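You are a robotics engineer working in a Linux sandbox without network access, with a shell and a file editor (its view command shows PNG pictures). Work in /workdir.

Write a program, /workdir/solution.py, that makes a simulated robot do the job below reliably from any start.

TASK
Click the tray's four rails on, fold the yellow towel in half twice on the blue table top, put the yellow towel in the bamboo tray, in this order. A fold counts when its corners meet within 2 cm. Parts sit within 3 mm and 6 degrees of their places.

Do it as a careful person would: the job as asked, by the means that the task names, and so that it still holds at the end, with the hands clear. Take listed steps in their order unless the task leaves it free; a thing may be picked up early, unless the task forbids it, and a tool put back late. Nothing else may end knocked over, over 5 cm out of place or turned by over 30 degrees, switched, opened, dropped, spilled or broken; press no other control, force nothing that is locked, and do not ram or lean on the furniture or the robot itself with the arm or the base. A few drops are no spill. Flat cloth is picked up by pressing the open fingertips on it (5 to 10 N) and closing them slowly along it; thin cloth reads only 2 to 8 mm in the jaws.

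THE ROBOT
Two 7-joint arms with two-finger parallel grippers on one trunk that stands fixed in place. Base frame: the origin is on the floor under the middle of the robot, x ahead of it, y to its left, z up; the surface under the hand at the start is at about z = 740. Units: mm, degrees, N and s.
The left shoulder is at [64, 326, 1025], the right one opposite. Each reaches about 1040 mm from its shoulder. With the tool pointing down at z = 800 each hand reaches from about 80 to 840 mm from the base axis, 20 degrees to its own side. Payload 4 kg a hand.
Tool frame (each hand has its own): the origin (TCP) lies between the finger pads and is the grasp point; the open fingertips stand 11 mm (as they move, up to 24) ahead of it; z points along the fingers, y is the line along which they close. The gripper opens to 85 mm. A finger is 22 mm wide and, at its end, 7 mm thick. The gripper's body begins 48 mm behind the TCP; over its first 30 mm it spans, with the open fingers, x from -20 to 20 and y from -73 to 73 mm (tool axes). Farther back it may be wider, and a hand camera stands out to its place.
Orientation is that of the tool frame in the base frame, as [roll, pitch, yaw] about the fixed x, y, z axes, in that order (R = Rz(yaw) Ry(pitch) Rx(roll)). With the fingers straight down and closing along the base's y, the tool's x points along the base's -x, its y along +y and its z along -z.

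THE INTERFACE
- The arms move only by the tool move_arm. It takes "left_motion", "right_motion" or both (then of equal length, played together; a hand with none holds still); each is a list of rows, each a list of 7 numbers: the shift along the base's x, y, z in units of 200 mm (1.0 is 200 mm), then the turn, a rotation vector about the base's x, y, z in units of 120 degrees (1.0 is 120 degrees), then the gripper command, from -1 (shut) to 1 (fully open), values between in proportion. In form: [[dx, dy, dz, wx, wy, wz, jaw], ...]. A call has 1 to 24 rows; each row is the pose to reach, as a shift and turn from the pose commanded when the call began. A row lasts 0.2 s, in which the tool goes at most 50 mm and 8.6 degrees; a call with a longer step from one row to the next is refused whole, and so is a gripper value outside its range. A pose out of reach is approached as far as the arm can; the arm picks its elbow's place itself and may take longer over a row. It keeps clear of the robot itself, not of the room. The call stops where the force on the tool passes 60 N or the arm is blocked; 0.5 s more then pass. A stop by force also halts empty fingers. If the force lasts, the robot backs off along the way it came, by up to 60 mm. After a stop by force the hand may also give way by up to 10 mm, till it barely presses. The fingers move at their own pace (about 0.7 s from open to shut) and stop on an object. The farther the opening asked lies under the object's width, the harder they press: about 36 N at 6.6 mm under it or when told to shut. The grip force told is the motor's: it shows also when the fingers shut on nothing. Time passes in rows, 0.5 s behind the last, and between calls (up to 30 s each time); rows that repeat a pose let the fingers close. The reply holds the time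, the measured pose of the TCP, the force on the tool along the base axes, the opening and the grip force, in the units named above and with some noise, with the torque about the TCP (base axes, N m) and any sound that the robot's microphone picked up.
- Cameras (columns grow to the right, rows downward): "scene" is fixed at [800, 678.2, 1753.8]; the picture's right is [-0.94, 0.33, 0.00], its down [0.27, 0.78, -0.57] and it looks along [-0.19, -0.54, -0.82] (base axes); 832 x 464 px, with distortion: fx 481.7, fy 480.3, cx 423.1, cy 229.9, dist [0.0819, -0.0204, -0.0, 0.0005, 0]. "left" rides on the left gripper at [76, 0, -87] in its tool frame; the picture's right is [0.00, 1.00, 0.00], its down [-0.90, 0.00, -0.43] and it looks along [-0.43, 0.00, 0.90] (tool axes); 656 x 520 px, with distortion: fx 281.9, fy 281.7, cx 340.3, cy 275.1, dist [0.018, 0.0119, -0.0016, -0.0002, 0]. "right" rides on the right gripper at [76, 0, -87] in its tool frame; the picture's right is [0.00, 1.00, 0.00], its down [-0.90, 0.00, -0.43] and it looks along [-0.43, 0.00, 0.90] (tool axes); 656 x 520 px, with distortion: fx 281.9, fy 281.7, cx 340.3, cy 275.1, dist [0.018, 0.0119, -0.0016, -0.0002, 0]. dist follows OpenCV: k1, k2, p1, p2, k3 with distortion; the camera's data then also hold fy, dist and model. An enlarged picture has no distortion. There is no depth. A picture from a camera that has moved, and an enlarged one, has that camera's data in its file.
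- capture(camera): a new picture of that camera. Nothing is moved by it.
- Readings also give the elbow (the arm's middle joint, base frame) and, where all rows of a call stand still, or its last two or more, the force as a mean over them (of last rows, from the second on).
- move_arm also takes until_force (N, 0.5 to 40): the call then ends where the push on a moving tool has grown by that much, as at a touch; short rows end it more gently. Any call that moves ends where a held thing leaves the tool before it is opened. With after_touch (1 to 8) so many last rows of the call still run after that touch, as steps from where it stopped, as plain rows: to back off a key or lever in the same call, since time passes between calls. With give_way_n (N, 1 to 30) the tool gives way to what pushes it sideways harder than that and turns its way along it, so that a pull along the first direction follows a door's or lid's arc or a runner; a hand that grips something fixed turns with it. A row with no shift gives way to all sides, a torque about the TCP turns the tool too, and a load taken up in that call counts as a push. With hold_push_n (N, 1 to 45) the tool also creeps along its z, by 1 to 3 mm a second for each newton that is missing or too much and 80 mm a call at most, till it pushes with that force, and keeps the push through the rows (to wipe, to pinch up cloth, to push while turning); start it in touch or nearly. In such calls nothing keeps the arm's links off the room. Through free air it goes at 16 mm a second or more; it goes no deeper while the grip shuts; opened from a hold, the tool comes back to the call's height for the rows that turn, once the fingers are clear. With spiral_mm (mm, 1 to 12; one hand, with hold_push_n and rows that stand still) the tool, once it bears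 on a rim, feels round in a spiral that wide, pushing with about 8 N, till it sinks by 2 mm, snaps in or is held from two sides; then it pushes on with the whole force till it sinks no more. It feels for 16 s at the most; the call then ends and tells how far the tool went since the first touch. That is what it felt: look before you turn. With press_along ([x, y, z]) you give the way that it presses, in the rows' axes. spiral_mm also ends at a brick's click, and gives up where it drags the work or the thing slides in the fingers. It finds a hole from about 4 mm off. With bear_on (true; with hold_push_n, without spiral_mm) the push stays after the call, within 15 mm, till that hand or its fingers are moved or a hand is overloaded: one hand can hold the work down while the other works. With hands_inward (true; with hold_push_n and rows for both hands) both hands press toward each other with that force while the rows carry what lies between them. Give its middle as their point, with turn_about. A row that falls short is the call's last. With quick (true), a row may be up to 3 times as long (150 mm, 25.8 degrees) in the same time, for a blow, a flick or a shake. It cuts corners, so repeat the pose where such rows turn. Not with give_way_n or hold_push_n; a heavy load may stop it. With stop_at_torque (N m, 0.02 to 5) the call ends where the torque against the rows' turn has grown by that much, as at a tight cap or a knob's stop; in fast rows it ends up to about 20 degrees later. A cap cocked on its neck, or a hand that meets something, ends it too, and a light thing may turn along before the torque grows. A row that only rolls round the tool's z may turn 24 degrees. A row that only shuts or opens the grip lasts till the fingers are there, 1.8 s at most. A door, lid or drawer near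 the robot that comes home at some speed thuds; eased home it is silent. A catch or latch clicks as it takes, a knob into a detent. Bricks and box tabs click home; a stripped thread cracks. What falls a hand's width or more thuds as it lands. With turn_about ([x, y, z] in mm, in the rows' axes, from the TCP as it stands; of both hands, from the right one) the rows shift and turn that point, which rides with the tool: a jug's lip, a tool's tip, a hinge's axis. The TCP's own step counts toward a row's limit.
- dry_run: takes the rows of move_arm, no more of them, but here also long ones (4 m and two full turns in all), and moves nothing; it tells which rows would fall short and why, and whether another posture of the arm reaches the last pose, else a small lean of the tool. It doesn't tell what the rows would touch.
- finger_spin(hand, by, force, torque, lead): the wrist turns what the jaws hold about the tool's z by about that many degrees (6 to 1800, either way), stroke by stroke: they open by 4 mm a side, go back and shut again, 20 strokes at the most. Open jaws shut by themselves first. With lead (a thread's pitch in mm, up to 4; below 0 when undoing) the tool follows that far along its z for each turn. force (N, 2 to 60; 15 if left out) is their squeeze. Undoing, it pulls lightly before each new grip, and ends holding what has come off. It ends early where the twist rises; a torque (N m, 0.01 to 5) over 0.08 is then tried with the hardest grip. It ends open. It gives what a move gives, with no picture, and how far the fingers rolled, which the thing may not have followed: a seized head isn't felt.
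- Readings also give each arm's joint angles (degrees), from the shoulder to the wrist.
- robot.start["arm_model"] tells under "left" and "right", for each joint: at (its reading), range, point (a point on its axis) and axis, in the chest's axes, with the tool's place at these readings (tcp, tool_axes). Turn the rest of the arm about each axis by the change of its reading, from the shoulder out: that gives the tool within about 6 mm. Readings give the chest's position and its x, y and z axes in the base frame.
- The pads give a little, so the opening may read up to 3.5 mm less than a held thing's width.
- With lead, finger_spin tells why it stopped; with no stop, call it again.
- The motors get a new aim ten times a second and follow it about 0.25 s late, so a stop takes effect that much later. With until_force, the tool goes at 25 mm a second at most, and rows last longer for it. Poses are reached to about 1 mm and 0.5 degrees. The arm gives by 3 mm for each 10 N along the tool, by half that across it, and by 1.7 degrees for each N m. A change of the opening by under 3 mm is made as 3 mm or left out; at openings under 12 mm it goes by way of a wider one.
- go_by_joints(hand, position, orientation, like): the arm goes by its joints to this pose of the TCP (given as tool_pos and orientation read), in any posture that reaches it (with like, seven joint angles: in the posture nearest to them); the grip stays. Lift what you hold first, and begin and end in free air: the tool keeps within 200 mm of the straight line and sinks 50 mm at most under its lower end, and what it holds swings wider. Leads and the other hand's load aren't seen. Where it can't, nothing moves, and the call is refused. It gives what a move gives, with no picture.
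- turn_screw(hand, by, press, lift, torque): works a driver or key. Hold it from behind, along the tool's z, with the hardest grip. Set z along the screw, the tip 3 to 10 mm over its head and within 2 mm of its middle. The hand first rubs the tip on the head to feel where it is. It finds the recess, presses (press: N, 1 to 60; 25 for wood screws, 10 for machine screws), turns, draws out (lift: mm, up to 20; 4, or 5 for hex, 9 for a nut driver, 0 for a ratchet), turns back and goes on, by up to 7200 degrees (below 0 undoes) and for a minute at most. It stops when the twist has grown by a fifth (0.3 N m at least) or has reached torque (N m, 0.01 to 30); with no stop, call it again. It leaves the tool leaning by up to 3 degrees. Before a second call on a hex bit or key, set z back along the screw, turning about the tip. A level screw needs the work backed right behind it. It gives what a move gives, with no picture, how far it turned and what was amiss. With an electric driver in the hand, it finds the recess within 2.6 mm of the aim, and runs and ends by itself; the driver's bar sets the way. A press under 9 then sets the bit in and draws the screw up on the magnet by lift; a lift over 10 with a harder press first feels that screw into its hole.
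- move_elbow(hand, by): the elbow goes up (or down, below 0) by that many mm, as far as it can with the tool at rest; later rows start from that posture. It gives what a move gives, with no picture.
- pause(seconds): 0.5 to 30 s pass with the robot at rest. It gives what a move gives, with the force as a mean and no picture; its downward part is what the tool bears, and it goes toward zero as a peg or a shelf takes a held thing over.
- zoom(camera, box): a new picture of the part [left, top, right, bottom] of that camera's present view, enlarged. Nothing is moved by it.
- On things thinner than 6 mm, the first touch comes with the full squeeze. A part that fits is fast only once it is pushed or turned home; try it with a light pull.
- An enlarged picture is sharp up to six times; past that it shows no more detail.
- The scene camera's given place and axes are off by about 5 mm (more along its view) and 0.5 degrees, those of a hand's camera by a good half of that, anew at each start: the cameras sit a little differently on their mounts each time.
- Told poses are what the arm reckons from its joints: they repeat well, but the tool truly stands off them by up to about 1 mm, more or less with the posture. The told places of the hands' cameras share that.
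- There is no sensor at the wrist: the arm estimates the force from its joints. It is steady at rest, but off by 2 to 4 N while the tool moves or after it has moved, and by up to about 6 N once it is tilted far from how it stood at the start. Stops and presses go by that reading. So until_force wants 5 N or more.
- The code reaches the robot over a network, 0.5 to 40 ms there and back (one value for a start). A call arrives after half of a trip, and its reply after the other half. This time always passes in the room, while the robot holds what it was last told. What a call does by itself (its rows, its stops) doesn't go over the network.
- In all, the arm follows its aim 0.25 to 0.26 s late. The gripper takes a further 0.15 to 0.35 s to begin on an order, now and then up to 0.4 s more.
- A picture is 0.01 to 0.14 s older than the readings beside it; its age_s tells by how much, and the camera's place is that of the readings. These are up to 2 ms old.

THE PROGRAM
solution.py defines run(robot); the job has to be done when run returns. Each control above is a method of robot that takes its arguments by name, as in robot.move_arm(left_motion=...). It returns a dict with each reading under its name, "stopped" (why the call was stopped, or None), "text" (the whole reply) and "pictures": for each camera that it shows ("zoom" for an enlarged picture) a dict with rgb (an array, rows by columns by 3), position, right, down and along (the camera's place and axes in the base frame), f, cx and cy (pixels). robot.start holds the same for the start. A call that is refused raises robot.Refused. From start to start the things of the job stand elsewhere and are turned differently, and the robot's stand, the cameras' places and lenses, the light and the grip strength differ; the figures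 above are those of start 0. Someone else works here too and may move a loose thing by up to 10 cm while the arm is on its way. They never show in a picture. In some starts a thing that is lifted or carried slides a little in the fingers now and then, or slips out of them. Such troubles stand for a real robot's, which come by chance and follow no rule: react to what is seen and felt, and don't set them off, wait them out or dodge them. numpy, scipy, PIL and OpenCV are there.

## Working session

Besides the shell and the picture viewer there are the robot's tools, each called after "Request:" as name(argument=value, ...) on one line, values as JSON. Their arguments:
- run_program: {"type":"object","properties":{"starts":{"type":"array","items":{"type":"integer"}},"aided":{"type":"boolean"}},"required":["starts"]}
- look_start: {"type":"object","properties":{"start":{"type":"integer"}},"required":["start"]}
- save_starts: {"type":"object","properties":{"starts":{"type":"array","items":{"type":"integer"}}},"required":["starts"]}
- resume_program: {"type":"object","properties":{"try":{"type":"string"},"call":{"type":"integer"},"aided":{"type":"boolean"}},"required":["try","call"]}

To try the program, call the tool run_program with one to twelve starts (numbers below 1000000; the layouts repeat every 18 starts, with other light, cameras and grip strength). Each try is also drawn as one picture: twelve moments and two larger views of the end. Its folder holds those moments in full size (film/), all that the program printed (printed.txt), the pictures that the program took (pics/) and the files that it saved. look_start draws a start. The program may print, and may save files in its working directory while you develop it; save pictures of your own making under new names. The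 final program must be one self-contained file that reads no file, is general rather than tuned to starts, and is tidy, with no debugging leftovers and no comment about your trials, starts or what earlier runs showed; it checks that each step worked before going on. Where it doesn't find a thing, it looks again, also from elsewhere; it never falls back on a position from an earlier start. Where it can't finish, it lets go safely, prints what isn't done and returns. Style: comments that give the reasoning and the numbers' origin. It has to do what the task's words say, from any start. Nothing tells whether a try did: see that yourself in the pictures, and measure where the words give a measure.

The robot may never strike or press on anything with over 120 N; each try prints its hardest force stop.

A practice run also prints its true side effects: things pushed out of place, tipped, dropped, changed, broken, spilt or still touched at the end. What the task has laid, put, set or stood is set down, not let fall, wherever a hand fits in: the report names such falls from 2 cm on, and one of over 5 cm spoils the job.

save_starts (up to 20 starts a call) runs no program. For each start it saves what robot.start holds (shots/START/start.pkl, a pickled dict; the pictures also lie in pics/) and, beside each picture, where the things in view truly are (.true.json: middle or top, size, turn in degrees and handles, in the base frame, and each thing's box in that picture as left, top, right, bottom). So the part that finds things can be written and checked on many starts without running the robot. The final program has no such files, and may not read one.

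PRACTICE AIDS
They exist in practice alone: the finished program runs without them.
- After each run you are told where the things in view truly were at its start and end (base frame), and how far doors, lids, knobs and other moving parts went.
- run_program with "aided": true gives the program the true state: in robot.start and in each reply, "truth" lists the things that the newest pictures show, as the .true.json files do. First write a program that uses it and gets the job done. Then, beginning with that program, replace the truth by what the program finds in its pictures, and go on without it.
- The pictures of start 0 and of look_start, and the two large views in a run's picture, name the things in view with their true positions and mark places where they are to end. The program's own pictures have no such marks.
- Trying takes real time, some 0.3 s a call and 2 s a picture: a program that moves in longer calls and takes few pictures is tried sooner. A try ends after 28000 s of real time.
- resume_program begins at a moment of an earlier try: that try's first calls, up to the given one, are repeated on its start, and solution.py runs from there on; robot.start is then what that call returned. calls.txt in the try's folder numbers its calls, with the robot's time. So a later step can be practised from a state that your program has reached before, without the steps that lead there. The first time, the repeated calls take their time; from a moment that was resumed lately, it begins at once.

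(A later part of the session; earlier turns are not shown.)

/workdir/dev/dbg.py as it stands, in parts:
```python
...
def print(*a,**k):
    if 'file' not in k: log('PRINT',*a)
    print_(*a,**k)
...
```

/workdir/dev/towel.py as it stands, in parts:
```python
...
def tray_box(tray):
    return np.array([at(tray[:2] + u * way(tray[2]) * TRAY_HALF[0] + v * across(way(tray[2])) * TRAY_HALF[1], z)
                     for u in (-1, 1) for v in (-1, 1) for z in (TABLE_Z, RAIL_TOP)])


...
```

```bash
cd /workdir; grep -l dry_run runs/*/calls.txt | head; grep -n "dry_run" dev/old/* dev/*.py | head -5; for d in $(grep -l dry_run runs/*/calls.txt | head -3); do grep -i -m6 "short\|reach" $(dirname $d)/printed.txt $(dirname $d)/log.txt 2>/dev/null | cut -c1-420; done; python3 - <<'E'
import pickle
s=pickle.load(open('/workdir/shots/0/start.pkl','rb'))
print(s.keys()); print(s['arm_model']['left'])
E
```

```text
runs/005_start12/calls.txt
runs/005_start16/calls.txt
runs/043_start0/calls.txt
dev/old/e3.py:5:        r=robot.dry_run(**{h+'_motion':[list(d/200*k/3)+list(rv/120*k/3)+[1] for k in (1,2,3)]})
dev/dbg.py:29:            elif n!='dry_run':
dev/x6.py:4:    r=A.robot.dry_run(**{h+'_motion':A.rows(h,[s[h] for s in stations]) for h in HANDS})
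runs/005_start12/printed.txt:left [500, 100, 900] {'stopped': None, 'text': 'every row is in reach', 'every row is in reach': '', 'pictures': {}}
runs/005_start12/printed.txt:left [550, 50, 1280] {'stopped': None, 'text': 'left hand would fall short: row 3 (row 3: joint 6 at its end (1 is at the shoulder); short by 88.0 mm and 0.0 degrees; no clear posture reaches the last pose from here; it does with the tool turned by [0.0, -30.0, 0.0] degrees about the base axes)', 'left hand would fall short': 'row 3 (row 3: joint 6 at its end (1 is at the shoulder); short
runs/005_start12/printed.txt:left [550, 50, 1280] {'stopped': None, 'text': 'every row is in reach', 'every row is in reach': '', 'pictures': {}}
runs/005_start12/printed.txt:left [530, -100, 1000] {'stopped': None, 'text': 'every row is in reach', 'every row is in reach': '', 'pictures': {}}
runs/005_start12/printed.txt:left [500, 200, 900] {'stopped': None, 'text': 'every row is in reach', 'every row is in reach': '', 'pictures': {}}
runs/005_start12/printed.txt:left [500, 200, 900] {'stopped': None, 'text': 'left hand would fall short: row 2, 3 (row 2: joint 6, 7 at its end (1 is at the shoulder); short by 33.0 mm and 32.0 degrees; another posture of the arm reaches the last pose)', 'left hand would fall short': 'row 2, 3 (row 2: joint 6, 7 at its end (1 is at the shoulder); short by 33.0 mm and 32.0 degrees; another posture of the arm reaches t
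runs/005_start16/printed.txt:left [500, 100, 900] {'stopped': None, 'text': 'every row is in reach', 'every row is in reach': '', 'pictures': {}}
runs/005_start16/printed.txt:left [550, 50, 1280] {'stopped': None, 'text': 'left hand would fall short: row 3 (row 3: joint 6 at its end (1 is at the shoulder); short by 104.0 mm and 0.0 degrees; no clear posture reaches the last pose from here; it does with the tool turned by [0.0, -30.0, 0.0] degrees about the base axes)', 'left hand would fall short': 'row 3 (row 3: joint 6 at its end (1 is at the shoulder); shor
runs/005_start16/printed.txt:left [550, 50, 1280] {'stopped': None, 'text': 'every row is in reach', 'every row is in reach': '', 'pictures': {}}
runs/005_start16/printed.txt:left [530, -100, 1000] {'stopped': None, 'text': 'every row is in reach', 'every row is in reach': '', 'pictures': {}}
runs/005_start16/printed.txt:left [500, 200, 900] {'stopped': None, 'text': 'every row is in reach', 'every row is in reach': '', 'pictures': {}}
runs/005_start16/printed.txt:left [500, 200, 900] {'stopped': None, 'text': 'left hand would fall short: row 2, 3 (row 2: joint 6, 7 at its end (1 is at the shoulder); short by 45.0 mm and 41.0 degrees; another posture of the arm reaches the last pose)', 'left hand would fall short': 'row 2, 3 (row 2: joint 6, 7 at its end (1 is at the shoulder); short by 45.0 mm and 41.0 degrees; another posture of the arm reaches t
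runs/043_start0/log.txt:[8 21s] F1 546 40 -6 every row is in reach
runs/043_start0/log.txt:[11 23s] F1 546 130 -6 every row is in reach
runs/043_start0/log.txt:[14 24s] F1 546 170 -6 every row is in reach
runs/043_start0/log.txt:[17 26s] F1 546 210 -6 every row is in reach
runs/043_start0/log.txt:[20 27s] F1 546 210 5 every row is in reach
runs/043_start0/log.txt:[23 29s] F1 588 150 -6 every row is in reach
dict_keys(['stopped', 'text', 'time_s', 'left_tool_pos', 'left_orientation', 'left_ft_force', 'left_wrist_torque', 'left_grip_width', 'left_finger_force', 'left_joint angles', 'left_elbow', 'right_tool_pos', 'right_orientation', 'right_ft_force', 'right_wrist_torque', 'right_grip_width', 'right_finger_force', 'right_joint angles', 'right_elbow', 'chest position', 'chest axes', 'pictures', 'arm_model'])
{'at': [133.89, -45.28, 79.63, 90.7, 44.7, 96.83, 128.35], 'range': [[-175.0, 175.0], [-126.0, 126.0], [-175.0, 175.0], [2.0, 145.0], [-175.0, 175.0], [-117.0, 117.0], [-175.0, 175.0]], 'point': [[60.0, 330.0, -128.4], [63.9, 326.3, 0.0], [172.1, 429.6, 148.0], [271.8, 534.9, 300.5], [396.1, 370.1, 329.9], [461.2, 287.4, 342.5], [461.0, 287.2, 175.0]], 'axis': [[0.0, 0.0, -1.0], [0.7207, -0.6932, 0.0], [0.4926, 0.5121, 0.7037], [0.6096, 0.3741, -0.6989], [0.615, -0.7794, 0.1193], [0.7851, 0.6194, -0.0008], [-0.0003, -0.0008, -1.0]], 'slides': [False, False, False, False, False, False, False], 'tcp': [460.9, 287.0, 33.0], 'tool_axes': [[-1.0, 0.0015, 0.0003], [0.0015, 1.0, -0.0008], [-0.0003, -0.0008, -1.0]]}
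```

```bash
cd /workdir; cat dev/x6.py; cut -c1-150 runs/043_start0/log.txt | head -60
```

```text
import re
def dry(A,tag,stations):
    for h in HANDS: A.reset_posture(h,pose((520.,300*SIDE[h],1000.),0))
    r=A.robot.dry_run(**{h+'_motion':A.rows(h,[s[h] for s in stations]) for h in HANDS})
    log(tag,r['text'][:420].replace('\n',' | '))
def run(robot):
    A=Bench(robot); survey(A)
    def seq(middle,heading,length,extent,span,C,direction):
        gap,hang,ahead=length-50,(extent-span)/2,way(direction); C=np.array(C,float); middle=np.array(middle,float)
        end=C+ahead*(extent/4-hang+10); top=TABLE_Z+hang+25
        p=abreast(middle,heading,gap,TABLE_Z+12,opening=span)
        S=[{h:changed(p[h],shift=(0,0,110)) for h in HANDS},p,abreast(middle,heading,gap,TABLE_Z)]
        S+=swing_round((middle,heading,top),(end+ahead*(hang+35),direction+90,top),gap)
        S+=[abreast(end+ahead*s,direction+90,gap,TABLE_Z+z,ahead*l) for s,z,l in((.4*hang+20,.4*hang+5,18),(0,12,32))]
        S+=[{h:changed(S[-1][h],shift=at(-50*ahead,z),lean=ahead*l) for h in HANDS} for z,l in((28,25),(130,0))]
        return S
    for x,y,hd,C in((546,40,-6,(590,80)),(546,130,-6,(590,90)),(546,170,-6,(590,126)),(546,210,-6,(590,170)),(546,210,5,(590,170)),(588,150,-6,(612,112)),(588,80,-6,(612,112))):
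        dry(A,f'F1 {x} {y} {hd}',seq((x,y),hd,313,450,50,C,-40))
    for x,y in((590,80),(590,170),(612,112)):
        dry(A,f'F2 {x} {y}',seq((x,y),140,228,316,85,(610,150),-20))
[6 16s]   reset left
[7 19s]   reset right
[8 21s] F1 546 40 -6 every row is in reach
[9 21s]   reset left
[10 22s]   reset right
[11 23s] F1 546 130 -6 every row is in reach
[12 23s]   reset left
[13 23s]   reset right
[14 24s] F1 546 170 -6 every row is in reach
[15 24s]   reset left
[16 25s]   reset right
[17 26s] F1 546 210 -6 every row is in reach
[18 26s]   reset left
[19 26s]   reset right
[20 27s] F1 546 210 5 every row is in reach
[21 27s]   reset left
[22 28s]   reset right
[23 29s] F1 588 150 -6 every row is in reach
[24 29s]   reset left
[25 29s]   reset right
[26 30s] F1 588 80 -6 every row is in reach
[27 30s]   reset left
[28 31s]   reset right
[29 32s] F2 590 80 every row is in reach
[30 32s]   reset left
[31 32s]   reset right
[32 33s] F2 590 170 every row is in reach
[33 33s]   reset left
[34 34s]   reset right
[35 35s] F2 612 112 every row is in reach
```

```bash
cd /workdir/dev; cat > t10.py <<'E'
import json,glob
exec(open('lib.py').read()); exec(open('tray.py').read()); exec(open('towel.py').read())
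L=[]
for s in range(18):
    d=json.load(open(glob.glob(f'../shots/{s}/pics/*scene*.true.json')[0])); d=d if isinstance(d,list) else d['things']
    T=[t for t in d if t['name']=='blue table top'][0]['top']; t=[t for t in d if t['name']=='bamboo tray' and 'centre' in t][0]
    tray=np.array([*t['centre'][:2],t['yaw']+90.]); b=tray_box(tray)
    L.append((T[0],T[1],tray)); print(s,T[:2],tray,'ymax',round(b[:,1].max()),'at x',round(b[b[:,1].argmax(),0]),'xmin',round(b[:,0].min()))
import pickle; pickle.dump(L,open('/tmp/L.pkl','wb'))
E
python3 t10.py; grep -n "TRAY_HALF\|FLOOR_Z\|RAIL_TOP" tray.py | head -5
```

```text
0 [670.0, 35.0] [ 610. -247.  223.] ymax -62 at x 643 xmin 423
1 [621.0, -15.0] [ 571. -422.   74.] ymax -247 at x 504 xmin 421
5:TRAY_HALF = np.array([150.0, 113.0])     # outer half length and half width
7:FLOOR_Z, RIM_Z, RAIL_TOP = 748.0, 766.0, 792.0
14:    return tray[:2] + out * (TRAY_HALF[k % 2] - RIM / 2), out, (SHORT, LONG)[k % 2]
25:    length, width = np.round(2 * TRAY_HALF / cell).astype(int)
46:        base = tray[:2] + out * TRAY_HALF[k % 2]Traceback (most recent call last):
  File "/workdir/dev/t10.py", line 6, in <module>
    T=[t for t in d if t['name']=='blue table top'][0]['top']; t=[t for t in d if t['name']=='bamboo tray' and 'centre' in t][0]
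      ~~~~~~~~~~~~~~~~~~~~~~~~~~~~~~~~~~~~~~~~~~~~~^^^
IndexError: list index out of range
```

```bash
cd /workdir; ls; ls dev; wc -l dev/*.py
```

```text
dev
pics
runs
shots
solution.py
start0
an1.py
b.sh
crop.py
cx.py
d24.py
dbg.py
ds.py
e1.py
e2.py
ed.py
ex.py
ld.py
lib.py
m1.py
m2.py
m3.py
mont.py
off.py
old
ortho.py
q.sh
queue
rails.py
railwork.py
rows.py
s.sh
sum.sh
t1.py
t10.py
t2.py
t3.py
t4.py
t5.py
t6.py
t7.py
t8.py
t9.py
t_inhand.py
t_inhand2.py
t_rails.py
t_roll.py
t_roll2.py
towel.py
towelwork.py
tray.py
v.sh
x1.py
x2.py
x3.py
x4.py
x5.py
x6.py
x7.py
x8.py
x9.py
xq.py
    18 dev/an1.py
    11 dev/crop.py
    37 dev/cx.py
     2 dev/d24.py
    67 dev/dbg.py
    15 dev/ds.py
    48 dev/e1.py
    25 dev/e2.py
     4 dev/ed.py
   110 dev/ex.py
    10 dev/ld.py
   370 dev/lib.py
    10 dev/m1.py
     5 dev/m2.py
     9 dev/m3.py
    13 dev/mont.py
    13 dev/off.py
     8 dev/ortho.py
   154 dev/rails.py
   365 dev/railwork.py
    10 dev/rows.py
     8 dev/t1.py
     9 dev/t10.py
     9 dev/t2.py
    26 dev/t3.py
    10 dev/t4.py
     7 dev/t5.py
    18 dev/t6.py
     5 dev/t7.py
    12 dev/t8.py
     8 dev/t9.py
    16 dev/t_inhand.py
     3 dev/t_inhand2.py
    19 dev/t_rails.py
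    28 dev/t_roll.py
    12 dev/t_roll2.py
   103 dev/towel.py
   245 dev/towelwork.py
    91 dev/tray.py
     9 dev/x1.py
    18 dev/x2.py
    18 dev/x3.py
    25 dev/x4.py
    19 dev/x5.py
    20 dev/x6.py
    26 dev/x7.py
    19 dev/x8.py
    11 dev/x9.py
    11 dev/xq.py
  2109 total
```

```bash
cd /workdir/dev; cat lib.py towel.py
```

```text
from collections import namedtuple

import cv2
import numpy as np
from scipy import ndimage
from scipy.optimize import least_squares
from scipy.spatial.transform import Rotation

HANDS = ("left", "right")
OTHER = {"left": "right", "right": "left"}
SIDE = {"left": 1.0, "right": -1.0}
SHOULDER = {"left": np.array([64.0, 326.0, 1025.0]), "right": np.array([64.0, -326.0, 1025.0])}
UPPER_ARM, FOREARM, WRIST = 421.0, 314.0, 310.0     # from the arm model; WRIST ends at the TCP
REACH = 712.0                               # shoulder to wrist: 735 with a straight elbow, less a margin
TIP = 24.0                                  # nearly shut fingertips stand this far ahead of the TCP
CAMERA = np.array([76.0, 0.0, -87.0])       # a hand camera's place in the tool frame
GAZE = np.array([-0.125, 0.0, 0.992])       # halfway between the picture's top and the fingertips
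TABLE_Z = 740.0
TABLE_HALF = np.array([314.0, 487.0])       # of the blue top, along x and y
UP, DOWN = np.array([0.0, 0.0, 1.0]), [0.0, 0.0, -1.0]


class Mishap(Exception):
    """A step went wrong in a way that a new look and another try may mend."""


class Stuck(Exception):
    """A step can't be done; the text says why."""


def unit(v):
    v = np.asarray(v, float)
    return v / max(np.linalg.norm(v), 1e-9)


def way(deg):
    return np.array([np.cos(np.radians(deg)), np.sin(np.radians(deg))])


def angle(v):
    return float(np.degrees(np.arctan2(v[1], v[0])))


def wrap(deg, period=360.0):
    return (deg + period / 2) % period - period / 2


def across(v):
    return np.array([-v[1], v[0]])


def at(xy, z):
    return np.array([xy[0], xy[1], z], float)


def dist(a, b):
    return float(np.linalg.norm(np.asarray(a, float) - np.asarray(b, float)))


def ramp(value, low, high):
    return np.clip((value - low) / (high - low), 0, 1)


def grid(centre, heading, half, z, cell):
    """Points of a level rectangle; rows run along heading, columns to its left."""
    u = np.arange(-half[0], half[0] + cell / 2, cell)[:, None, None]
    v = np.arange(-half[1], half[1] + cell / 2, cell)[None, :, None]
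    return at(centre, z) + u * at(way(heading), 0) + v * at(across(way(heading)), 0)


def disc(radius):
    return cv2.getStructuringElement(cv2.MORPH_ELLIPSE, (2 * int(round(radius)) + 1,) * 2)


def largest_patch(mask):
    labels, count = ndimage.label(mask)
    return labels == 1 + np.bincount(labels.ravel())[1:].argmax() if count else mask


# ---------------------------------------------------------------- poses

def pose(point, heading, lean=(0.0, 0.0), opening=85.0):
    """A hand's state as [x, y, z, heading, lean x, lean y, opening].

    heading is the compass direction of the tool's x (the camera's side) with the fingers
    down; it is never wrapped, so that paths keep off the wrist's stop at about +-180.
    lean then tips the fingers toward that level direction by its length in degrees."""
    return np.array([*point, heading, *lean, opening], float)


def swing(lean):
    return Rotation.from_rotvec([lean[1], -lean[0], 0.0], degrees=True).as_matrix()


def axes(q):
    c, s = way(q[3])
    return swing(q[4:6]) @ np.array([[c, s, 0.0], [s, -c, 0.0], [0.0, 0.0, -1.0]])


def changed(q, point=None, heading=None, lean=None, opening=None, shift=(0, 0, 0)):
    return pose((q[:3] if point is None else np.asarray(point, float)) + shift,
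                q[3] if heading is None else heading, q[4:6] if lean is None else lean,
                q[6] if opening is None else opening)


def tip_of(q):
    return q[:3] + TIP * axes(q)[:, 2]


def tip_pose(tip, heading, lean=(0.0, 0.0), opening=85.0):
    """The pose that has the shut fingertips at that point."""
    q = pose(tip, heading, lean, opening)
    q[:3] -= TIP * axes(q)[:, 2]
    return q


def in_reach(hand, q):
    """Whether the arm, elbow up, gets there without straightening or bending the wrist to its stop (117)."""
    z = axes(q)[:, 2]
    line = q[:3] - WRIST * z - SHOULDER[hand]
    span = np.linalg.norm(line)
    if not 300 < span <= REACH:
        return False
    line /= span
    at_wrist = np.arccos((span ** 2 + FOREARM ** 2 - UPPER_ARM ** 2) / (2 * span * FOREARM))
    forearm = line * np.cos(at_wrist) - unit(UP - line[2] * line) * np.sin(at_wrist)
    return forearm @ z > np.cos(np.radians(107))


def outward(hand, point):
    return angle(np.asarray(point[:2]) - SHOULDER[hand][:2])


def heading_near(hand, point, heading, period=360.0):
    """The same heading, counted from the middle of the wrist's range (camera outward)."""
    middle = outward(hand, point)
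    return middle + wrap(heading - middle, period)


def reaching(hand, tip, heading, lean=(0.0, 0.0), opening=85.0):
    """Fingertips at tip, leaning away from the shoulder by as little as the reach demands."""
    for extra in range(0, 90, 2):
        q = tip_pose(tip, heading, lean + extra * way(outward(hand, tip)), opening)
        if in_reach(hand, q):
            return q
    return tip_pose(tip, heading, lean, opening)


def viewing(hand, point, heading, distance):
    """The pose that has point in the middle of what the hand's camera sees past the open fingers."""
    for lean in range(0, 60, 2):
        q = pose(point, heading, lean * way(outward(hand, point)))
        q[:3] -= axes(q) @ (CAMERA + distance * GAZE)
        if in_reach(hand, q):
            break
    return q


def aside(hand):
    """Where an idle hand waits, clear of the other arm and of its camera's view."""
    return pose((400.0, 400.0 * SIDE[hand], 1020.0), 0.0)


# ---------------------------------------------------------------- pictures

class View:
    """A hand camera's picture, freed of distortion, with its colours measured against the blue top.

    red is log(R/G) and yellow is log(G/B), each less the top's own value, so that neither shade nor
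    colour cast matters. Measured (red, yellow): top (0, 0), rail (0.45, 0.3), tray (0.4, 0.52),
    towel (0.45, 0.9 and more), the towel's stripes (0.25, 0.3)."""

    def __init__(self, picture, mount, opening, tint=None):
        self.K = np.array([[picture["f"], 0, picture["cx"]],
                           [0, picture.get("fy", picture["f"]), picture["cy"]], [0, 0, 1.0]])
        self.told = (np.array(picture["position"], float),
                     np.array([picture["right"], picture["down"], picture["along"]], float))
        self.correct(mount)
        rows, cols = picture["rgb"].shape[:2]
        u, v = cv2.initUndistortRectifyMap(self.K, np.array(picture.get("dist", np.zeros(5)), float),
                                           None, self.K, (cols, rows), cv2.CV_32FC1)
        rgb = cv2.remap(picture["rgb"].astype(np.float32), u, v, cv2.INTER_LINEAR, None, cv2.BORDER_REPLICATE)
        self.log = np.log(cv2.GaussianBlur(rgb, (0, 0), 0.6) + 12.0)
        # The fingertips begin 0.10 to 0.16 below the optical axis, the knuckles 0.33 below it.
        side, low = np.abs(u - self.K[0, 2]) / self.K[0, 0], (v - self.K[1, 2]) / self.K[1, 1]
        gap, tips = opening / 255.0, 0.08 + 0.06 * opening / 85.0
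        fingers = (low > tips) & (side > gap - 0.04) & (side < gap + 0.16 + 1.2 * (low - tips))
        self.seen = (u > 1) & (u < cols - 2) & (v > 1) & (v < rows - 2) & ~fingers & (low < 0.30)
        chroma = self.log[..., :2] - self.log[..., 1:]
        if tint is None:        # the top is the one large bluish thing in a first, wide view
            tint = chroma[self.seen][np.argsort(chroma[self.seen].sum(1))[self.seen.sum() // 8]]
        like_top = self.seen & (np.abs(chroma - tint).max(2) < 0.1)
        self.tint = np.median(chroma[like_top], axis=0) if like_top.sum() > 5000 else tint
        self.red, self.yellow = np.moveaxis(chroma - self.tint, 2, 0)
        self.blue = self.seen & (np.abs(self.red) < 0.14) & (np.abs(self.yellow) < 0.2)
        self.dyed = self.seen & (self.yellow - self.red > 0.4) & (self.yellow > 0.7)

    def correct(self, mount):
        """mount: how far the camera truly sits off its told place (mm) and axes (degrees)."""
        place, R = self.told
        self.place = place + mount[:3] @ R
        self.R = Rotation.from_rotvec(mount[3:], degrees=True).as_matrix() @ R

    def pixels(self, points):
        c = (np.asarray(points, float) - self.place) @ self.R.T @ self.K.T
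        return np.clip(c[..., :2] / np.maximum(c[..., 2:], 1e-3), -5000, 5000)

    def on_level(self, pixels, z):
        rays = np.column_stack([pixels, np.ones(len(pixels))]) @ np.linalg.inv(self.K).T @ self.R
        return self.place + rays * ((z - self.place[2]) / rays[:, 2])[:, None]

    def sample(self, points, image):
        """The image's values at a 2-d array of points; 0 outside the picture."""
        uv = self.pixels(points).astype(np.float32)
        return cv2.remap(image.astype(np.float32), uv[..., 0], uv[..., 1], cv2.INTER_LINEAR)

    def shows(self, points):
        return self.sample(points, self.seen) > 0.99

    def region(self, outline):
        """The pixels within a convex outline of points in space."""
        mask = np.zeros(self.seen.shape, np.uint8)
        ahead = outline[(outline - self.place) @ self.R[2] > 30]
        if len(ahead):
            cv2.fillConvexPoly(mask, cv2.convexHull(np.round(self.pixels(ahead)).astype(np.int32)), 1)
        return mask > 0

    def edges(self, points, normals, span):
        """For each point of an expected outline: how far out (mm) the colour changes most."""
        steps = np.linspace(-span, span, 41)
        line = points[:, None] + steps[None, :, None] * normals[:, None]
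        profile = ndimage.gaussian_filter1d(self.sample(line, self.log), 1.0, axis=1)
        slope = np.linalg.norm(np.gradient(profile, steps, axis=1), axis=2)
        k = np.clip(slope.argmax(1), 1, len(steps) - 2)
        a, b, c = (slope[np.arange(len(k)), k + i] for i in (-1, 0, 1))
        between = np.clip(0.5 * (a - c) / np.minimum(a - 2 * b + c, -1e-6), -1, 1)
        return steps[k] + between * (steps[1] - steps[0])


# ---------------------------------------------------------------- the robot at its table

class Bench:
    """The arms and their cameras, with what is known of the table and the tray."""

    def __init__(self, robot):
        self.robot = robot
        self.q = {h: pose((0, 0, 0), -180.0 * SIDE[h]) for h in HANDS}
        self.mount = {h: np.zeros(6) for h in HANDS}
        self.tint = {h: None for h in HANDS}
        self.table = None           # middle of the blue top
        self.overview = []
        self.tray = None            # x, y and the heading of its length
        self.tray_home = None       # where the tray is to go back to, once it has been pulled away
        self.filled = set()         # sides of the tray that have their rail
        self.clicks = 0
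        self.towel = None           # where to look for the towel first
        self.take(robot.start)

    def take(self, reply):
        """Rows are relative, so each call starts from the pose that was last measured."""
        self.reply = reply
        self.clicks += "snap" in str(reply.get("heard"))
        for h in HANDS:
            R = Rotation.from_euler("xyz", reply[h + "_orientation"], degrees=True).as_matrix()
            lean = unit(R[:2, 2]) * np.degrees(np.arccos(np.clip(-R[2, 2], -1, 1)))
            heading = angle((swing(lean).T @ R)[:2, 0])
            old = self.q[h]
            self.q[h] = pose(reply[h + "_tool_pos"], old[3] + wrap(heading - old[3]), lean, old[6])

    def width(self, hand):
        return self.reply[hand + "_grip_width"]

    def rows(self, hand, states):
        start = self.q[hand]
        return [[*((q[:3] - start[:3]) / 200.0),
                 *(Rotation.from_matrix(axes(q) @ axes(start).T).as_rotvec(degrees=True) / 120.0),
                 float(np.clip(q[6] / 42.5 - 1, -1, 1))] for q in states]

    def move(self, step=42.0, turn=7.5, rest=0, **goals):
        """Go through one pose or a list of poses for each hand named, in rows of at most step mm and
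        turn degrees; other keywords go to move_arm. Tells whether a touch that was asked for ended it."""
        paths = {h: np.atleast_2d(goals.pop(h)) for h in HANDS if h in goals}
        states = {h: [] for h in paths}
        last = {h: self.q[h] for h in paths}
        for k in range(len(next(iter(paths.values())))):
            gaps = [paths[h][k] - last[h] for h in paths]
            n = int(np.ceil(max(max(np.linalg.norm(g[:3]) / step, np.linalg.norm(g[3:6]) / turn, 1)
                                for g in gaps)))
            for h, gap in zip(paths, gaps):
                states[h] += [last[h] + gap * (i + 1) / n for i in range(n)]
                last[h] = paths[h][k]
        for h in paths:
            states[h] += [last[h]] * rest
        total = len(states[h])
        size = int(np.ceil(total / np.ceil(total / 20)))
        for i in range(0, total, size):
            part = {h: states[h][i:i + size] for h in paths}
            try:
                reply = self.robot.move_arm(**{h + "_motion": self.rows(h, part[h]) for h in paths}, **goals)
            except self.robot.Refused as refusal:
                raise Mishap(f"a move was refused: {refusal}")
            for h in paths:
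                self.q[h] = part[h][-1].copy()
            self.take(reply)
            if reply["stopped"] and "as much as was asked" in reply["stopped"]:
                return True
            if reply["stopped"] and "spiral_mm" not in goals:
                raise Mishap(reply["stopped"].split(";")[0])
            if "out of reach" in reply["text"]:
                raise Mishap("a pose was out of reach")
        return False

    def reset_posture(self, hand, q):
        """Go to q with the shoulder bent forward and the elbow up: all joints are mid-range there."""
        side, bearing = SIDE[hand], outward(hand, q)
        like = [-side * bearing, 25, 0, 85, 0, 70, -side * (q[3] - bearing)]
        reply = self.robot.go_by_joints(
            hand=hand, position=q[:3].tolist(), like=[float(a) for a in like],
            orientation=Rotation.from_matrix(axes(q)).as_euler("xyz", degrees=True).tolist())
        self.q[hand] = changed(q, opening=self.q[hand][6])
        self.take(reply)

    def go_empty(self, drift=60, **goals):
        """Move empty hands high over the table. Near the shoulder the arm's first and third joints
        drift apart, until the elbow sinks or a joint meets its stop: that is set right here."""
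        for hand, q in goals.items():
            joints = self.reply[hand + "_joint angles"]
            if abs(joints[2]) > drift or joints[3] < 0:
                self.lift(hand, 950)
                self.reset_posture(hand, pose((520.0, 300.0 * SIDE[hand], 1000.0), 0.0))
        self.move(**goals)

    def grip(self, hand, opening):
        self.move(**{hand: changed(self.q[hand], opening=opening)})

    def lift(self, hand, z):
        """Straight up to z at least, leaning only if the reach demands it."""
        q = self.q[hand]
        if q[2] < z:
            self.move(**{hand: reaching(hand, tip_of(q) + (z - q[2]) * UP, q[3], q[4:6], q[6])})

    def look(self, hand):
        picture = self.robot.capture(camera=hand)["pictures"][hand]
        view = View(picture, self.mount[hand], self.width(hand), self.tint[hand])
        self.tint[hand] = view.tint
        return view

    def look_at(self, hand, xy, distance, heading=0.0):
        """A picture of that place on the table, with the other hand out of the way."""
        self.go_empty(**{OTHER[hand]: aside(OTHER[hand]), hand: viewing(hand, at(xy, TABLE_Z), heading, distance)})
        return self.look(hand)

    def look_over(self):
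        """Two pictures, the left hand's and the right hand's, that together show all within reach."""
        self.go_empty(**{h: viewing(h, at(self.table + [-70, 240 * SIDE[h]], TABLE_Z), 0, 530) for h in HANDS})
        self.overview = [self.look(hand) for hand in HANDS]
        return self.overview

    def inside(self, xy):
        """How far xy lies within the edges of the blue top."""
        return (TABLE_HALF - np.abs(np.asarray(xy)[..., :2] - self.table)).min(-1)


def find_table(views):
    """The middle of the top's rectangle that takes in the most blue and the least else."""
    cell = 4.0
    level = grid((620.0, 0.0), 0, (700, 900), TABLE_Z, cell)
    votes = sum(v.sample(level, 2.0 * largest_patch(v.blue) - v.seen) for v in views)
    score = ndimage.uniform_filter(votes, 2 * (TABLE_HALF // cell) + 1, mode="constant")
    return level[np.unravel_index(score.argmax(), score.shape)][:2]


# ---------------------------------------------------------------- seeing the towel

TOWEL = np.array([450.0, 313.0])    # length and width, measured flat
CELL = 2.0


class Shape(namedtuple("Shape", "corners faults")):
    """A quadrilateral. Side k runs from corner k to the next; its fault is how far the outline strays from it."""

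    def side(self, k):
        return self.corners[k % 4], self.corners[(k + 1) % 4]

    def side_middle(self, k):
        return np.mean(self.side(k), axis=0)

    @property
    def size(self):
        """From side 2 to side 0, and from side 3 to side 1."""
        return np.array([dist(self.side_middle(k), self.side_middle(k + 2)) for k in (0, 1)])

    @property
    def lengths(self):
        return np.array([dist(*self.side(k)) for k in range(4)])

    @property
    def skew(self):
        """The difference of the diagonals."""
        return abs(dist(*self.corners[::2]) - dist(*self.corners[1::2]))


def tray_box(tray):
    return np.array([at(tray[:2] + u * way(tray[2]) * TRAY_HALF[0] + v * across(way(tray[2])) * TRAY_HALF[1], z)
                     for u in (-1, 1) for v in (-1, 1) for z in (TABLE_Z, RAIL_TOP)])


def fourfold(image):
    """Edge directions as complex numbers that are alike for edges at right angles."""
    g = ndimage.gaussian_filter(image, 0.8, order=(1, 0)) + 1j * ndimage.gaussian_filter(image, 0.8, order=(0, 1))
    return g ** 4 / (np.abs(g) ** 2 + 1e-9)


class Cloth:
    """The towel from above, on a map of the top whose rows run along x and whose columns run along y."""

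    def __init__(self, bench, view, z=TABLE_Z + 2):
        level = grid(bench.table, 0, TABLE_HALF + 60, z, CELL)
        self.view, self.xy = view, level[..., :2]
        red, self.yellow, seen = view.sample(level, view.red), view.sample(level, view.yellow), view.shows(level)
        dyed = view.sample(level, view.dyed) > 0.5
        # On the blue, all that is reddish is towel. Before wood or the floor only its dye tells it.
        on_blue = seen & (bench.inside(level) > 5) & (view.sample(level, view.region(tray_box(bench.tray))) == 0)
        mask = ndimage.binary_closing(ndimage.binary_opening(dyed, disc(1)), disc(5)) | (on_blue & (red > 0.2))
        labels, count = ndimage.label(ndimage.binary_opening(mask, disc(1)))
        self.mask = ndimage.binary_fill_holes(labels == 1 + np.bincount(labels[dyed], minlength=count + 2)[1:].argmax())
        self.area = self.mask.sum() * CELL ** 2 / TOWEL.prod()      # as a share of the flat towel's
        if self.area < 0.05:
            raise Mishap("the towel is not in the picture")
        self.middle = self.xy[self.mask].mean(0)
        self.whole = seen[ndimage.binary_dilation(self.mask, disc(2))].all()
        self.weave = fourfold(self.yellow) * ndimage.binary_erosion(self.mask, disc(2))
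        contour = max(cv2.findContours(self.mask.astype(np.uint8), cv2.RETR_EXTERNAL, cv2.CHAIN_APPROX_NONE)[0], key=len)
        cells = tuple(contour[:, 0, ::-1].T)
        self.outline = self.xy[cells]
        # The share of a disc round a point of the outline that is cloth: a quarter at a corner, half on a hem.
        share = cv2.filter2D(self.mask.astype(np.float32), -1, disc(20) / disc(20).sum())[cells]
        share += np.linspace(0, 1e-4, len(share))       # no ties
        self.pointed = ramp(-share, -0.40, -0.27) * (share == ndimage.minimum_filter1d(share, 41, mode="wrap"))

    def inner(self, k):
        """A point well on the cloth behind point k of the outline."""
        return self.xy[self.mask & (np.linalg.norm(self.xy - self.outline[k], axis=2) < 42)].mean(0)

    def has_moved(self, view):
        """Whether that picture shows blue top well within the outline, or dye well outside it."""
        level = np.dstack([self.xy, np.full(self.mask.shape, TABLE_Z + 2)])
        depth = CELL * (ndimage.distance_transform_edt(self.mask) - ndimage.distance_transform_edt(~self.mask))
        blue, dyed = view.sample(level, view.blue) > 0.9, view.sample(level, view.dyed) > 0.9
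        # What stands up from the top seems to lie farther out, the more so the lower the camera is.
        margin = 10 if self.shape(0).faults.max() < 8 and self.area > 0.4 else 70
        return (blue & (depth > margin / 3 + 3)).sum() + (dyed & (depth < -margin)).sum() > 150

    def shape(self, toward):
        """The four straight sides that the outline keeps to most. Side 0 faces along the plaid, about
        toward that heading; the others follow to the left. Cloth shears, so each side may be askew."""
        heading = toward + wrap(np.degrees(np.angle(self.weave.sum())) / 4 - toward, 90)
        lines = []
        for k in range(4):
            normals = way(heading + 90 * k + np.arange(-12.0, 12.1))
            out = self.outline @ normals
            levels = out.max(0) - np.arange(0.0, 36.0)[:, None]
            votes = (np.abs(out[:, None] - levels) < 2.5).sum(0)
            i, j = np.unravel_index(votes.argmax(), votes.shape)
            on = self.outline[np.abs(out[:, j] - levels[i, j]) < 4]
            normal = np.linalg.eigh(np.cov(on.T) + 100 * np.eye(2) - 100 * np.outer(normals[:, j], normals[:, j]))[1][:, 0]
            normal *= np.sign(normal @ normals[:, j])
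            lines.append([*normal, on.mean(0) @ normal + CELL / 2])
        lines = np.array(lines)
        corners = np.array([np.linalg.solve(lines[[k - 1, k], :2], lines[[k - 1, k], 2]) for k in range(4)])
        gaps = [np.linalg.norm(np.linspace(a, b, 60)[:, None] - self.outline, axis=2).min(1).max()
                for a, b in zip(corners, np.roll(corners, -1, 0))]
        return Shape(corners, np.maximum(gaps, (self.outline @ lines[:, :2].T - lines[:, 2]).max(0)))
```

```bash
cd /workdir/dev; cat towelwork.py
```

```text
# ---------------------------------------------------------------- handling cloth

def tray_gap(bench, xy):
    """How far xy lies from the tray's outline."""
    local = (np.asarray(xy) - bench.tray[:2]) @ np.array([way(bench.tray[2]), across(way(bench.tray[2]))]).T
    return np.linalg.norm(np.maximum(np.abs(local) - TRAY_HALF, 0), axis=-1)


def near_x(bench):
    """How near to the robot cloth may lie."""
    return max(bench.table[0] - TABLE_HALF[0] + 25, 390.0)


def free_y(bench, width, wanted):
    """The y nearest to wanted at which cloth of that width lies clear of the tray and of the top's left edge."""
    return min(max(wanted, tray_box(bench.tray)[:, 1].max() + width / 2 + 40),
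               bench.table[1] + TABLE_HALF[1] - width / 2 - 40)


def see_towel(bench, distance=420.0):
    """The whole towel in one picture of the right hand's camera, which is the calibrated one."""
    xy = bench.table - [50, 0] if bench.towel is None else bench.towel
    for shift in (None, (-60, 120), (-60, -200), (80, 0), (-120, 260)):
        if shift:
            xy, distance = bench.table + shift, 540.0
        for _ in range(3):
            view = bench.look_at("right", xy, distance)
            update_tray(bench, view)
            try:
                cloth = Cloth(bench, view)
            except Mishap:
                break
            bench.towel = cloth.middle
            if cloth.whole and dist(cloth.middle, xy) < 100:
                return cloth
            xy, distance = cloth.middle, min(distance + 70 * (not cloth.whole), 560.0)
    raise Stuck("the towel was not found")


def abreast(middle, heading, gap, z, lean=(0.0, 0.0), opening=0.0):
    """Both hands with their fingertips that far apart; heading leads from the right hand to the left."""
    return {h: reaching(h, at(middle + SIDE[h] * way(heading) * gap / 2, z), heading, np.asarray(lean, float), opening)
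            for h in HANDS}


def press_down(bench, cloth, poses):
    """Set the fingertips on the cloth with 7 N, after a last look that it still lies as it did."""
    bench.go_empty(30, **{h: changed(poses[h], shift=(0, 0, 110)) if h in poses else aside(h) for h in HANDS})
    if cloth.has_moved(bench.look(max(poses))):
        raise Mishap("the towel has been moved")
    bench.move(**poses)
    bench.move(**{h: bench.q[h] for h in poses}, rest=6, hold_push_n=7, press_along=DOWN)


def carry(bench, stations, step=22.0):
    """Take the held cloth through these poses of the hands, and make sure that it is still held."""
    bench.move(**{h: [s[h] for s in stations] for h in stations[0]}, step=step)
    if min(bench.width(h) for h in stations[0]) < 0.8:
        raise Mishap("the cloth slipped from the fingers")


def swing_round(start, end, gap):
    """Stations from one (middle, heading, z) to another that keep the cloth between the hands taut."""
    return [abreast(*(np.add(a, np.subtract(b, a) * t) for a, b in zip(start[:2], end[:2])), gap, start[2] + t * (end[2] - start[2]))
            for t in np.linspace(0, 1, 2 + int(abs(end[1] - start[1]) / 15))]


def pinch(bench, cloth, middle, heading, gap, span, creep=(0.0, 0.0)):
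    """Press the open fingertips on the cloth and shut them along it. With creep, a level direction,
    the hands move so that the finger on that side stands still."""
    press_down(bench, cloth, abreast(middle, heading, gap, TABLE_Z + 12, opening=span))
    bench.move(**{h: [changed(bench.q[h], opening=w, shift=at(creep, 0) * (span - w) / 2)
                      for w in np.linspace(span - 4, 0, int(span / 5))] for h in HANDS}, rest=2, hold_push_n=7)
    if min(bench.width(h) for h in HANDS) < 0.8:
        unpinch(bench, span, creep)
        raise Mishap("the fingers missed the cloth")


def unpinch(bench, span, creep=(0.0, 0.0)):
    """The pinch in reverse: the pressed fingertips draw the ridge flat as they open."""
    bench.move(**{h: bench.q[h] for h in HANDS}, rest=6, hold_push_n=5)
    bench.move(**{h: [changed(bench.q[h], opening=w, shift=at(creep, 0) * (bench.width(h) - w) / 2)
                      for w in np.linspace(8, span, int(span / 5))] for h in HANDS}, rest=2, hold_push_n=5)


def let_go(bench):
    low = [h for h in HANDS if bench.q[h][2] < CARRY_Z or bench.q[h][6] < 30]
    if low:
        bench.move(**{h: changed(bench.q[h], opening=max(bench.q[h][6], 50)) for h in low})
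        for hand in low:
            bench.lift(hand, CARRY_Z + 40)


# ---------------------------------------------------------------- spreading the towel

CORNERS = np.array([(1, -1), (1, 1), (-1, 1), (-1, -1)])      # by the signs of x and y


def between(a, b):
    """Middle and heading for the hands at two points: the left one takes what lies left, or farther out."""
    return (a + b) / 2, 55 + wrap(angle(a - b) - 55, 180)


def slide(bench, cloth, tracks):
    """Press shut fingertips on the cloth and slide them along one or two tracks of equal length.
    A pinch near a corner would curl it for good; a fingertip just slips once the cloth is taut."""
    if len(tracks) == 2:
        heading = between(tracks[0][0], tracks[1][0])[1]
        tracks = dict(zip(HANDS, sorted(tracks, key=lambda t: -t[0] @ way(heading))))
        # Side by side the hands need 150 mm; for less they lean apart.
        lean = max(0.0, 150 - dist(tracks["left"][0], tracks["right"][0])) / 4 * way(heading)
    else:
        heading, lean = 90.0, np.zeros(2)
        tracks = {min(HANDS, key=lambda h: dist(SHOULDER[h][:2], np.mean(tracks[0], axis=0))): tracks[0]}

    def fingertip(hand, xy, z):
        return reaching(hand, at(xy, z), heading - 90, -SIDE[hand] * lean, 0)

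    press_down(bench, cloth, {h: fingertip(h, t[0], TABLE_Z + 8) for h, t in tracks.items()})
    bench.move(**{h: [fingertip(h, xy, tip_of(bench.q[h])[2]) for xy in t[1:]] for h, t in tracks.items()},
               step=12, hold_push_n=7, press_along=DOWN)
    bench.move(**{h: fingertip(h, tip_of(bench.q[h]), CARRY_Z) for h in tracks})
    bench.move(**{h: changed(bench.q[h], opening=85) for h in tracks})


def handle(bench, cloth, corner):
    """Where to press on the cloth to draw out that corner (signs of x and y), and how surely it is one."""
    out = (cloth.outline - cloth.middle) * corner
    merit = out.sum(1) / 280 + cloth.pointed
    merit[(out.min(1) < 0) | (tray_gap(bench, cloth.outline) < 40) | (bench.inside(cloth.outline) < 10)] = -1
    k = merit.argmax()
    return cloth.outline[k] + 16 * unit(cloth.inner(k) - cloth.outline[k]), max(cloth.pointed[k], 0.3) * (merit[k] > 0)


def draw_out(bench, cloth, size, drawn):
    """Slide the two corners that gain most by it to where the flat towel has them. drawn counts, for each
    corner, how much it has been drawn lately: one that did not follow must not be tried for ever."""
    half = size / 2
    centre = np.array([near_x(bench) + half[0], free_y(bench, size[1], 80)])
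    starts, sure = map(np.array, zip(*(handle(bench, cloth, corner) for corner in CORNERS)))
    goals = centre + CORNERS * (half - 12)
    best = (0.0, None, None)
    for picks in ([0, 1], [1, 2], [2, 3], [3, 0], [0, 2], [1, 3], [0], [1], [2], [3]):
        if sure[picks].min() == 0 or (len(picks) == 2 and dist(*starts[picks]) < 70):
            continue
        # Cloth can't be pushed. So the hands part first, and then go on only along the line between them.
        shift = np.zeros(2)
        for k in picks:
            shift = np.where((starts[k] - goals[k] - shift) * CORNERS[k] > 0, starts[k] - goals[k], shift)
        ends = goals[picks] + shift * (CORNERS[picks].sum(0) != 0)
        gain = sure[picks] ** 2 / (1 + drawn[picks]) @ np.minimum(np.linalg.norm(ends - starts[picks], axis=1) + 5, 120)
        # A pull along a diagonal shears the weave.
        gain *= 0.6 if picks in ([0, 2], [1, 3]) else 1
        if gain > best[0]:
            best = (gain, picks, [[starts[k], goals[k] + shift, end] for k, end in zip(picks, ends)])
    if best[1] is None:
        raise Mishap("no corner of the towel can be reached")
    slide(bench, cloth, best[2])
    drawn /= 2
    drawn[best[1]] += 1
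    bench.towel = (centre + cloth.middle) / 2


def unroll(bench, cloth, shape, k):
    """Slide that side of the cloth inward: a flap folded under it clings to the table and rolls out."""
    a, b = shape.side(k)
    inward, along = unit(shape.side_middle(k + 2) - shape.side_middle(k)), unit(b - a)
    # The flaps that are left at this stage are up to 50 mm deep, and take twice that to roll out.
    slide(bench, cloth, [[(a + b) / 2 + s * along + depth * inward for depth in (70, 190)] for s in (-110, 110)])


def spread(bench):
    """Work the towel until it lies flat and square within reach: a fold is only as true as that."""
    drawn, unrolled, before = np.zeros(4), np.zeros(4), 0.0
    for stroke in range(24):
        cloth = see_towel(bench)
        shape = cloth.shape(0)
        size = TOWEL if shape.size[0] > 380 else TOWEL[::-1]
        short = np.tile(size[::-1], 2) - shape.lengths
        # A flat towel measures within 7 mm in every way; a stubborn one is allowed more by and by.
        allowed = 8 + max(stroke - 9, 0)
        tucked = shape.faults.max() > allowed or short.max() > allowed + 2
        if not tucked and shape.skew < allowed + 3 and shape.corners[:, 0].min() < near_x(bench) + 15:
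            return cloth, shape
        try:
            if tucked and 0.8 < cloth.area < before + 0.08:
                k = np.argmax(shape.faults + np.maximum(np.roll(short, 1), np.roll(short, -1)) / 2 - 15 * unrolled)
                unroll(bench, cloth, shape, k)
                unrolled[k] += 1
                drawn[:], before = 0, 0.0
            else:
                draw_out(bench, cloth, size, drawn)
                before = cloth.area
        except Mishap as mishap:
            print("Trying again, because", mishap)
            let_go(bench)
    raise Stuck("the towel would not lie flat")


# ---------------------------------------------------------------- folding

def fold(bench, cloth, shape, place, direction, inset, span=66.0):
    """Pinch up the line that halves the cloth's length near both its ends, so that the halves hang down
    together, and lay them down about that place, their free ends pointing in that direction."""
    k = shape.size.argmin()
    width, length = np.sort(shape.size)
    middle, heading = between(shape.side_middle(k), shape.side_middle(k + 2))
    gap, hang, ahead = width - 2 * inset, (length - span) / 2, way(direction)
    pinch(bench, cloth, middle, heading, gap, span)
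    room = np.abs(ahead) * (length / 4 + 25) + np.abs(across(ahead)) * width / 2
    bench.towel = np.array([max(place[0], near_x(bench) + room[0] - 10), free_y(bench, 2 * room[1], place[1])]) - 25 * ahead
    end = bench.towel + ahead * (length / 4 - hang + 10)
    top = TABLE_Z + hang + 45
    carry(bench, [abreast(middle, heading, gap, top)], 20)
    carry(bench, swing_round((middle, heading, top), (end + ahead * (hang + 85), direction + 90, top - 15), gap), 20)
    # The hems touch down at a flat angle, so that they trail instead of stubbing. In the end the
    # fingers tip over with the ridge that they hold, and draw back off it.
    carry(bench, [abreast(end + ahead * s, direction + 90, gap, TABLE_Z + z, ahead * lean)
                  for s, z, lean in ((hang + 10, hang - 5, 0), (0.4 * hang + 5, 0.4 * hang + 5, 18), (0, 12, 32))], 15)
    bench.move(**{h: changed(bench.q[h], opening=22) for h in HANDS})
    bench.move(**{h: [changed(bench.q[h], shift=at(-50 * ahead, z), lean=ahead * lean) for z, lean in ((28, 25), (130, 0))]
                  for h in HANDS}, step=18)
    let_go(bench)


def stow(bench, cloth):
    """Carry the twice folded towel into the tray, which stands crosswise within reach of both hands."""
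    shape = cloth.shape(-20)
    span, gap, lap = 85.0, shape.size[1] - 52, 26.0
    free = shape.size[0] - span - lap
    heading = angle(np.subtract(*shape.side(2)))
    ahead = way(heading - 90)
    held = shape.side_middle(2) + ahead * (lap + span)
    pinch(bench, cloth, held - ahead * span / 2, heading, gap, span, ahead)
    turn = 90 + wrap(bench.tray[2] - 90, 180)
    inward = way(turn - 90)
    goal = bench.tray[:2] + inward * (shape.size[0] / 2 - free)
    carry(bench, [abreast(held + 0.6 * free * ahead, heading, gap, TABLE_Z + free + 10)]
          + swing_round((held + free * ahead, heading, 900), (goal + inward * free, turn, 900), gap), 15)
    carry(bench, [abreast(goal + inward * s, turn, gap, FLOOR_Z + z) for s, z in ((free, free + 15), (-8, lap + 8), (5, 10), (0, 9))], 15)
    unpinch(bench, span, inward)
    bench.towel = bench.tray[:2]
    let_go(bench)
```

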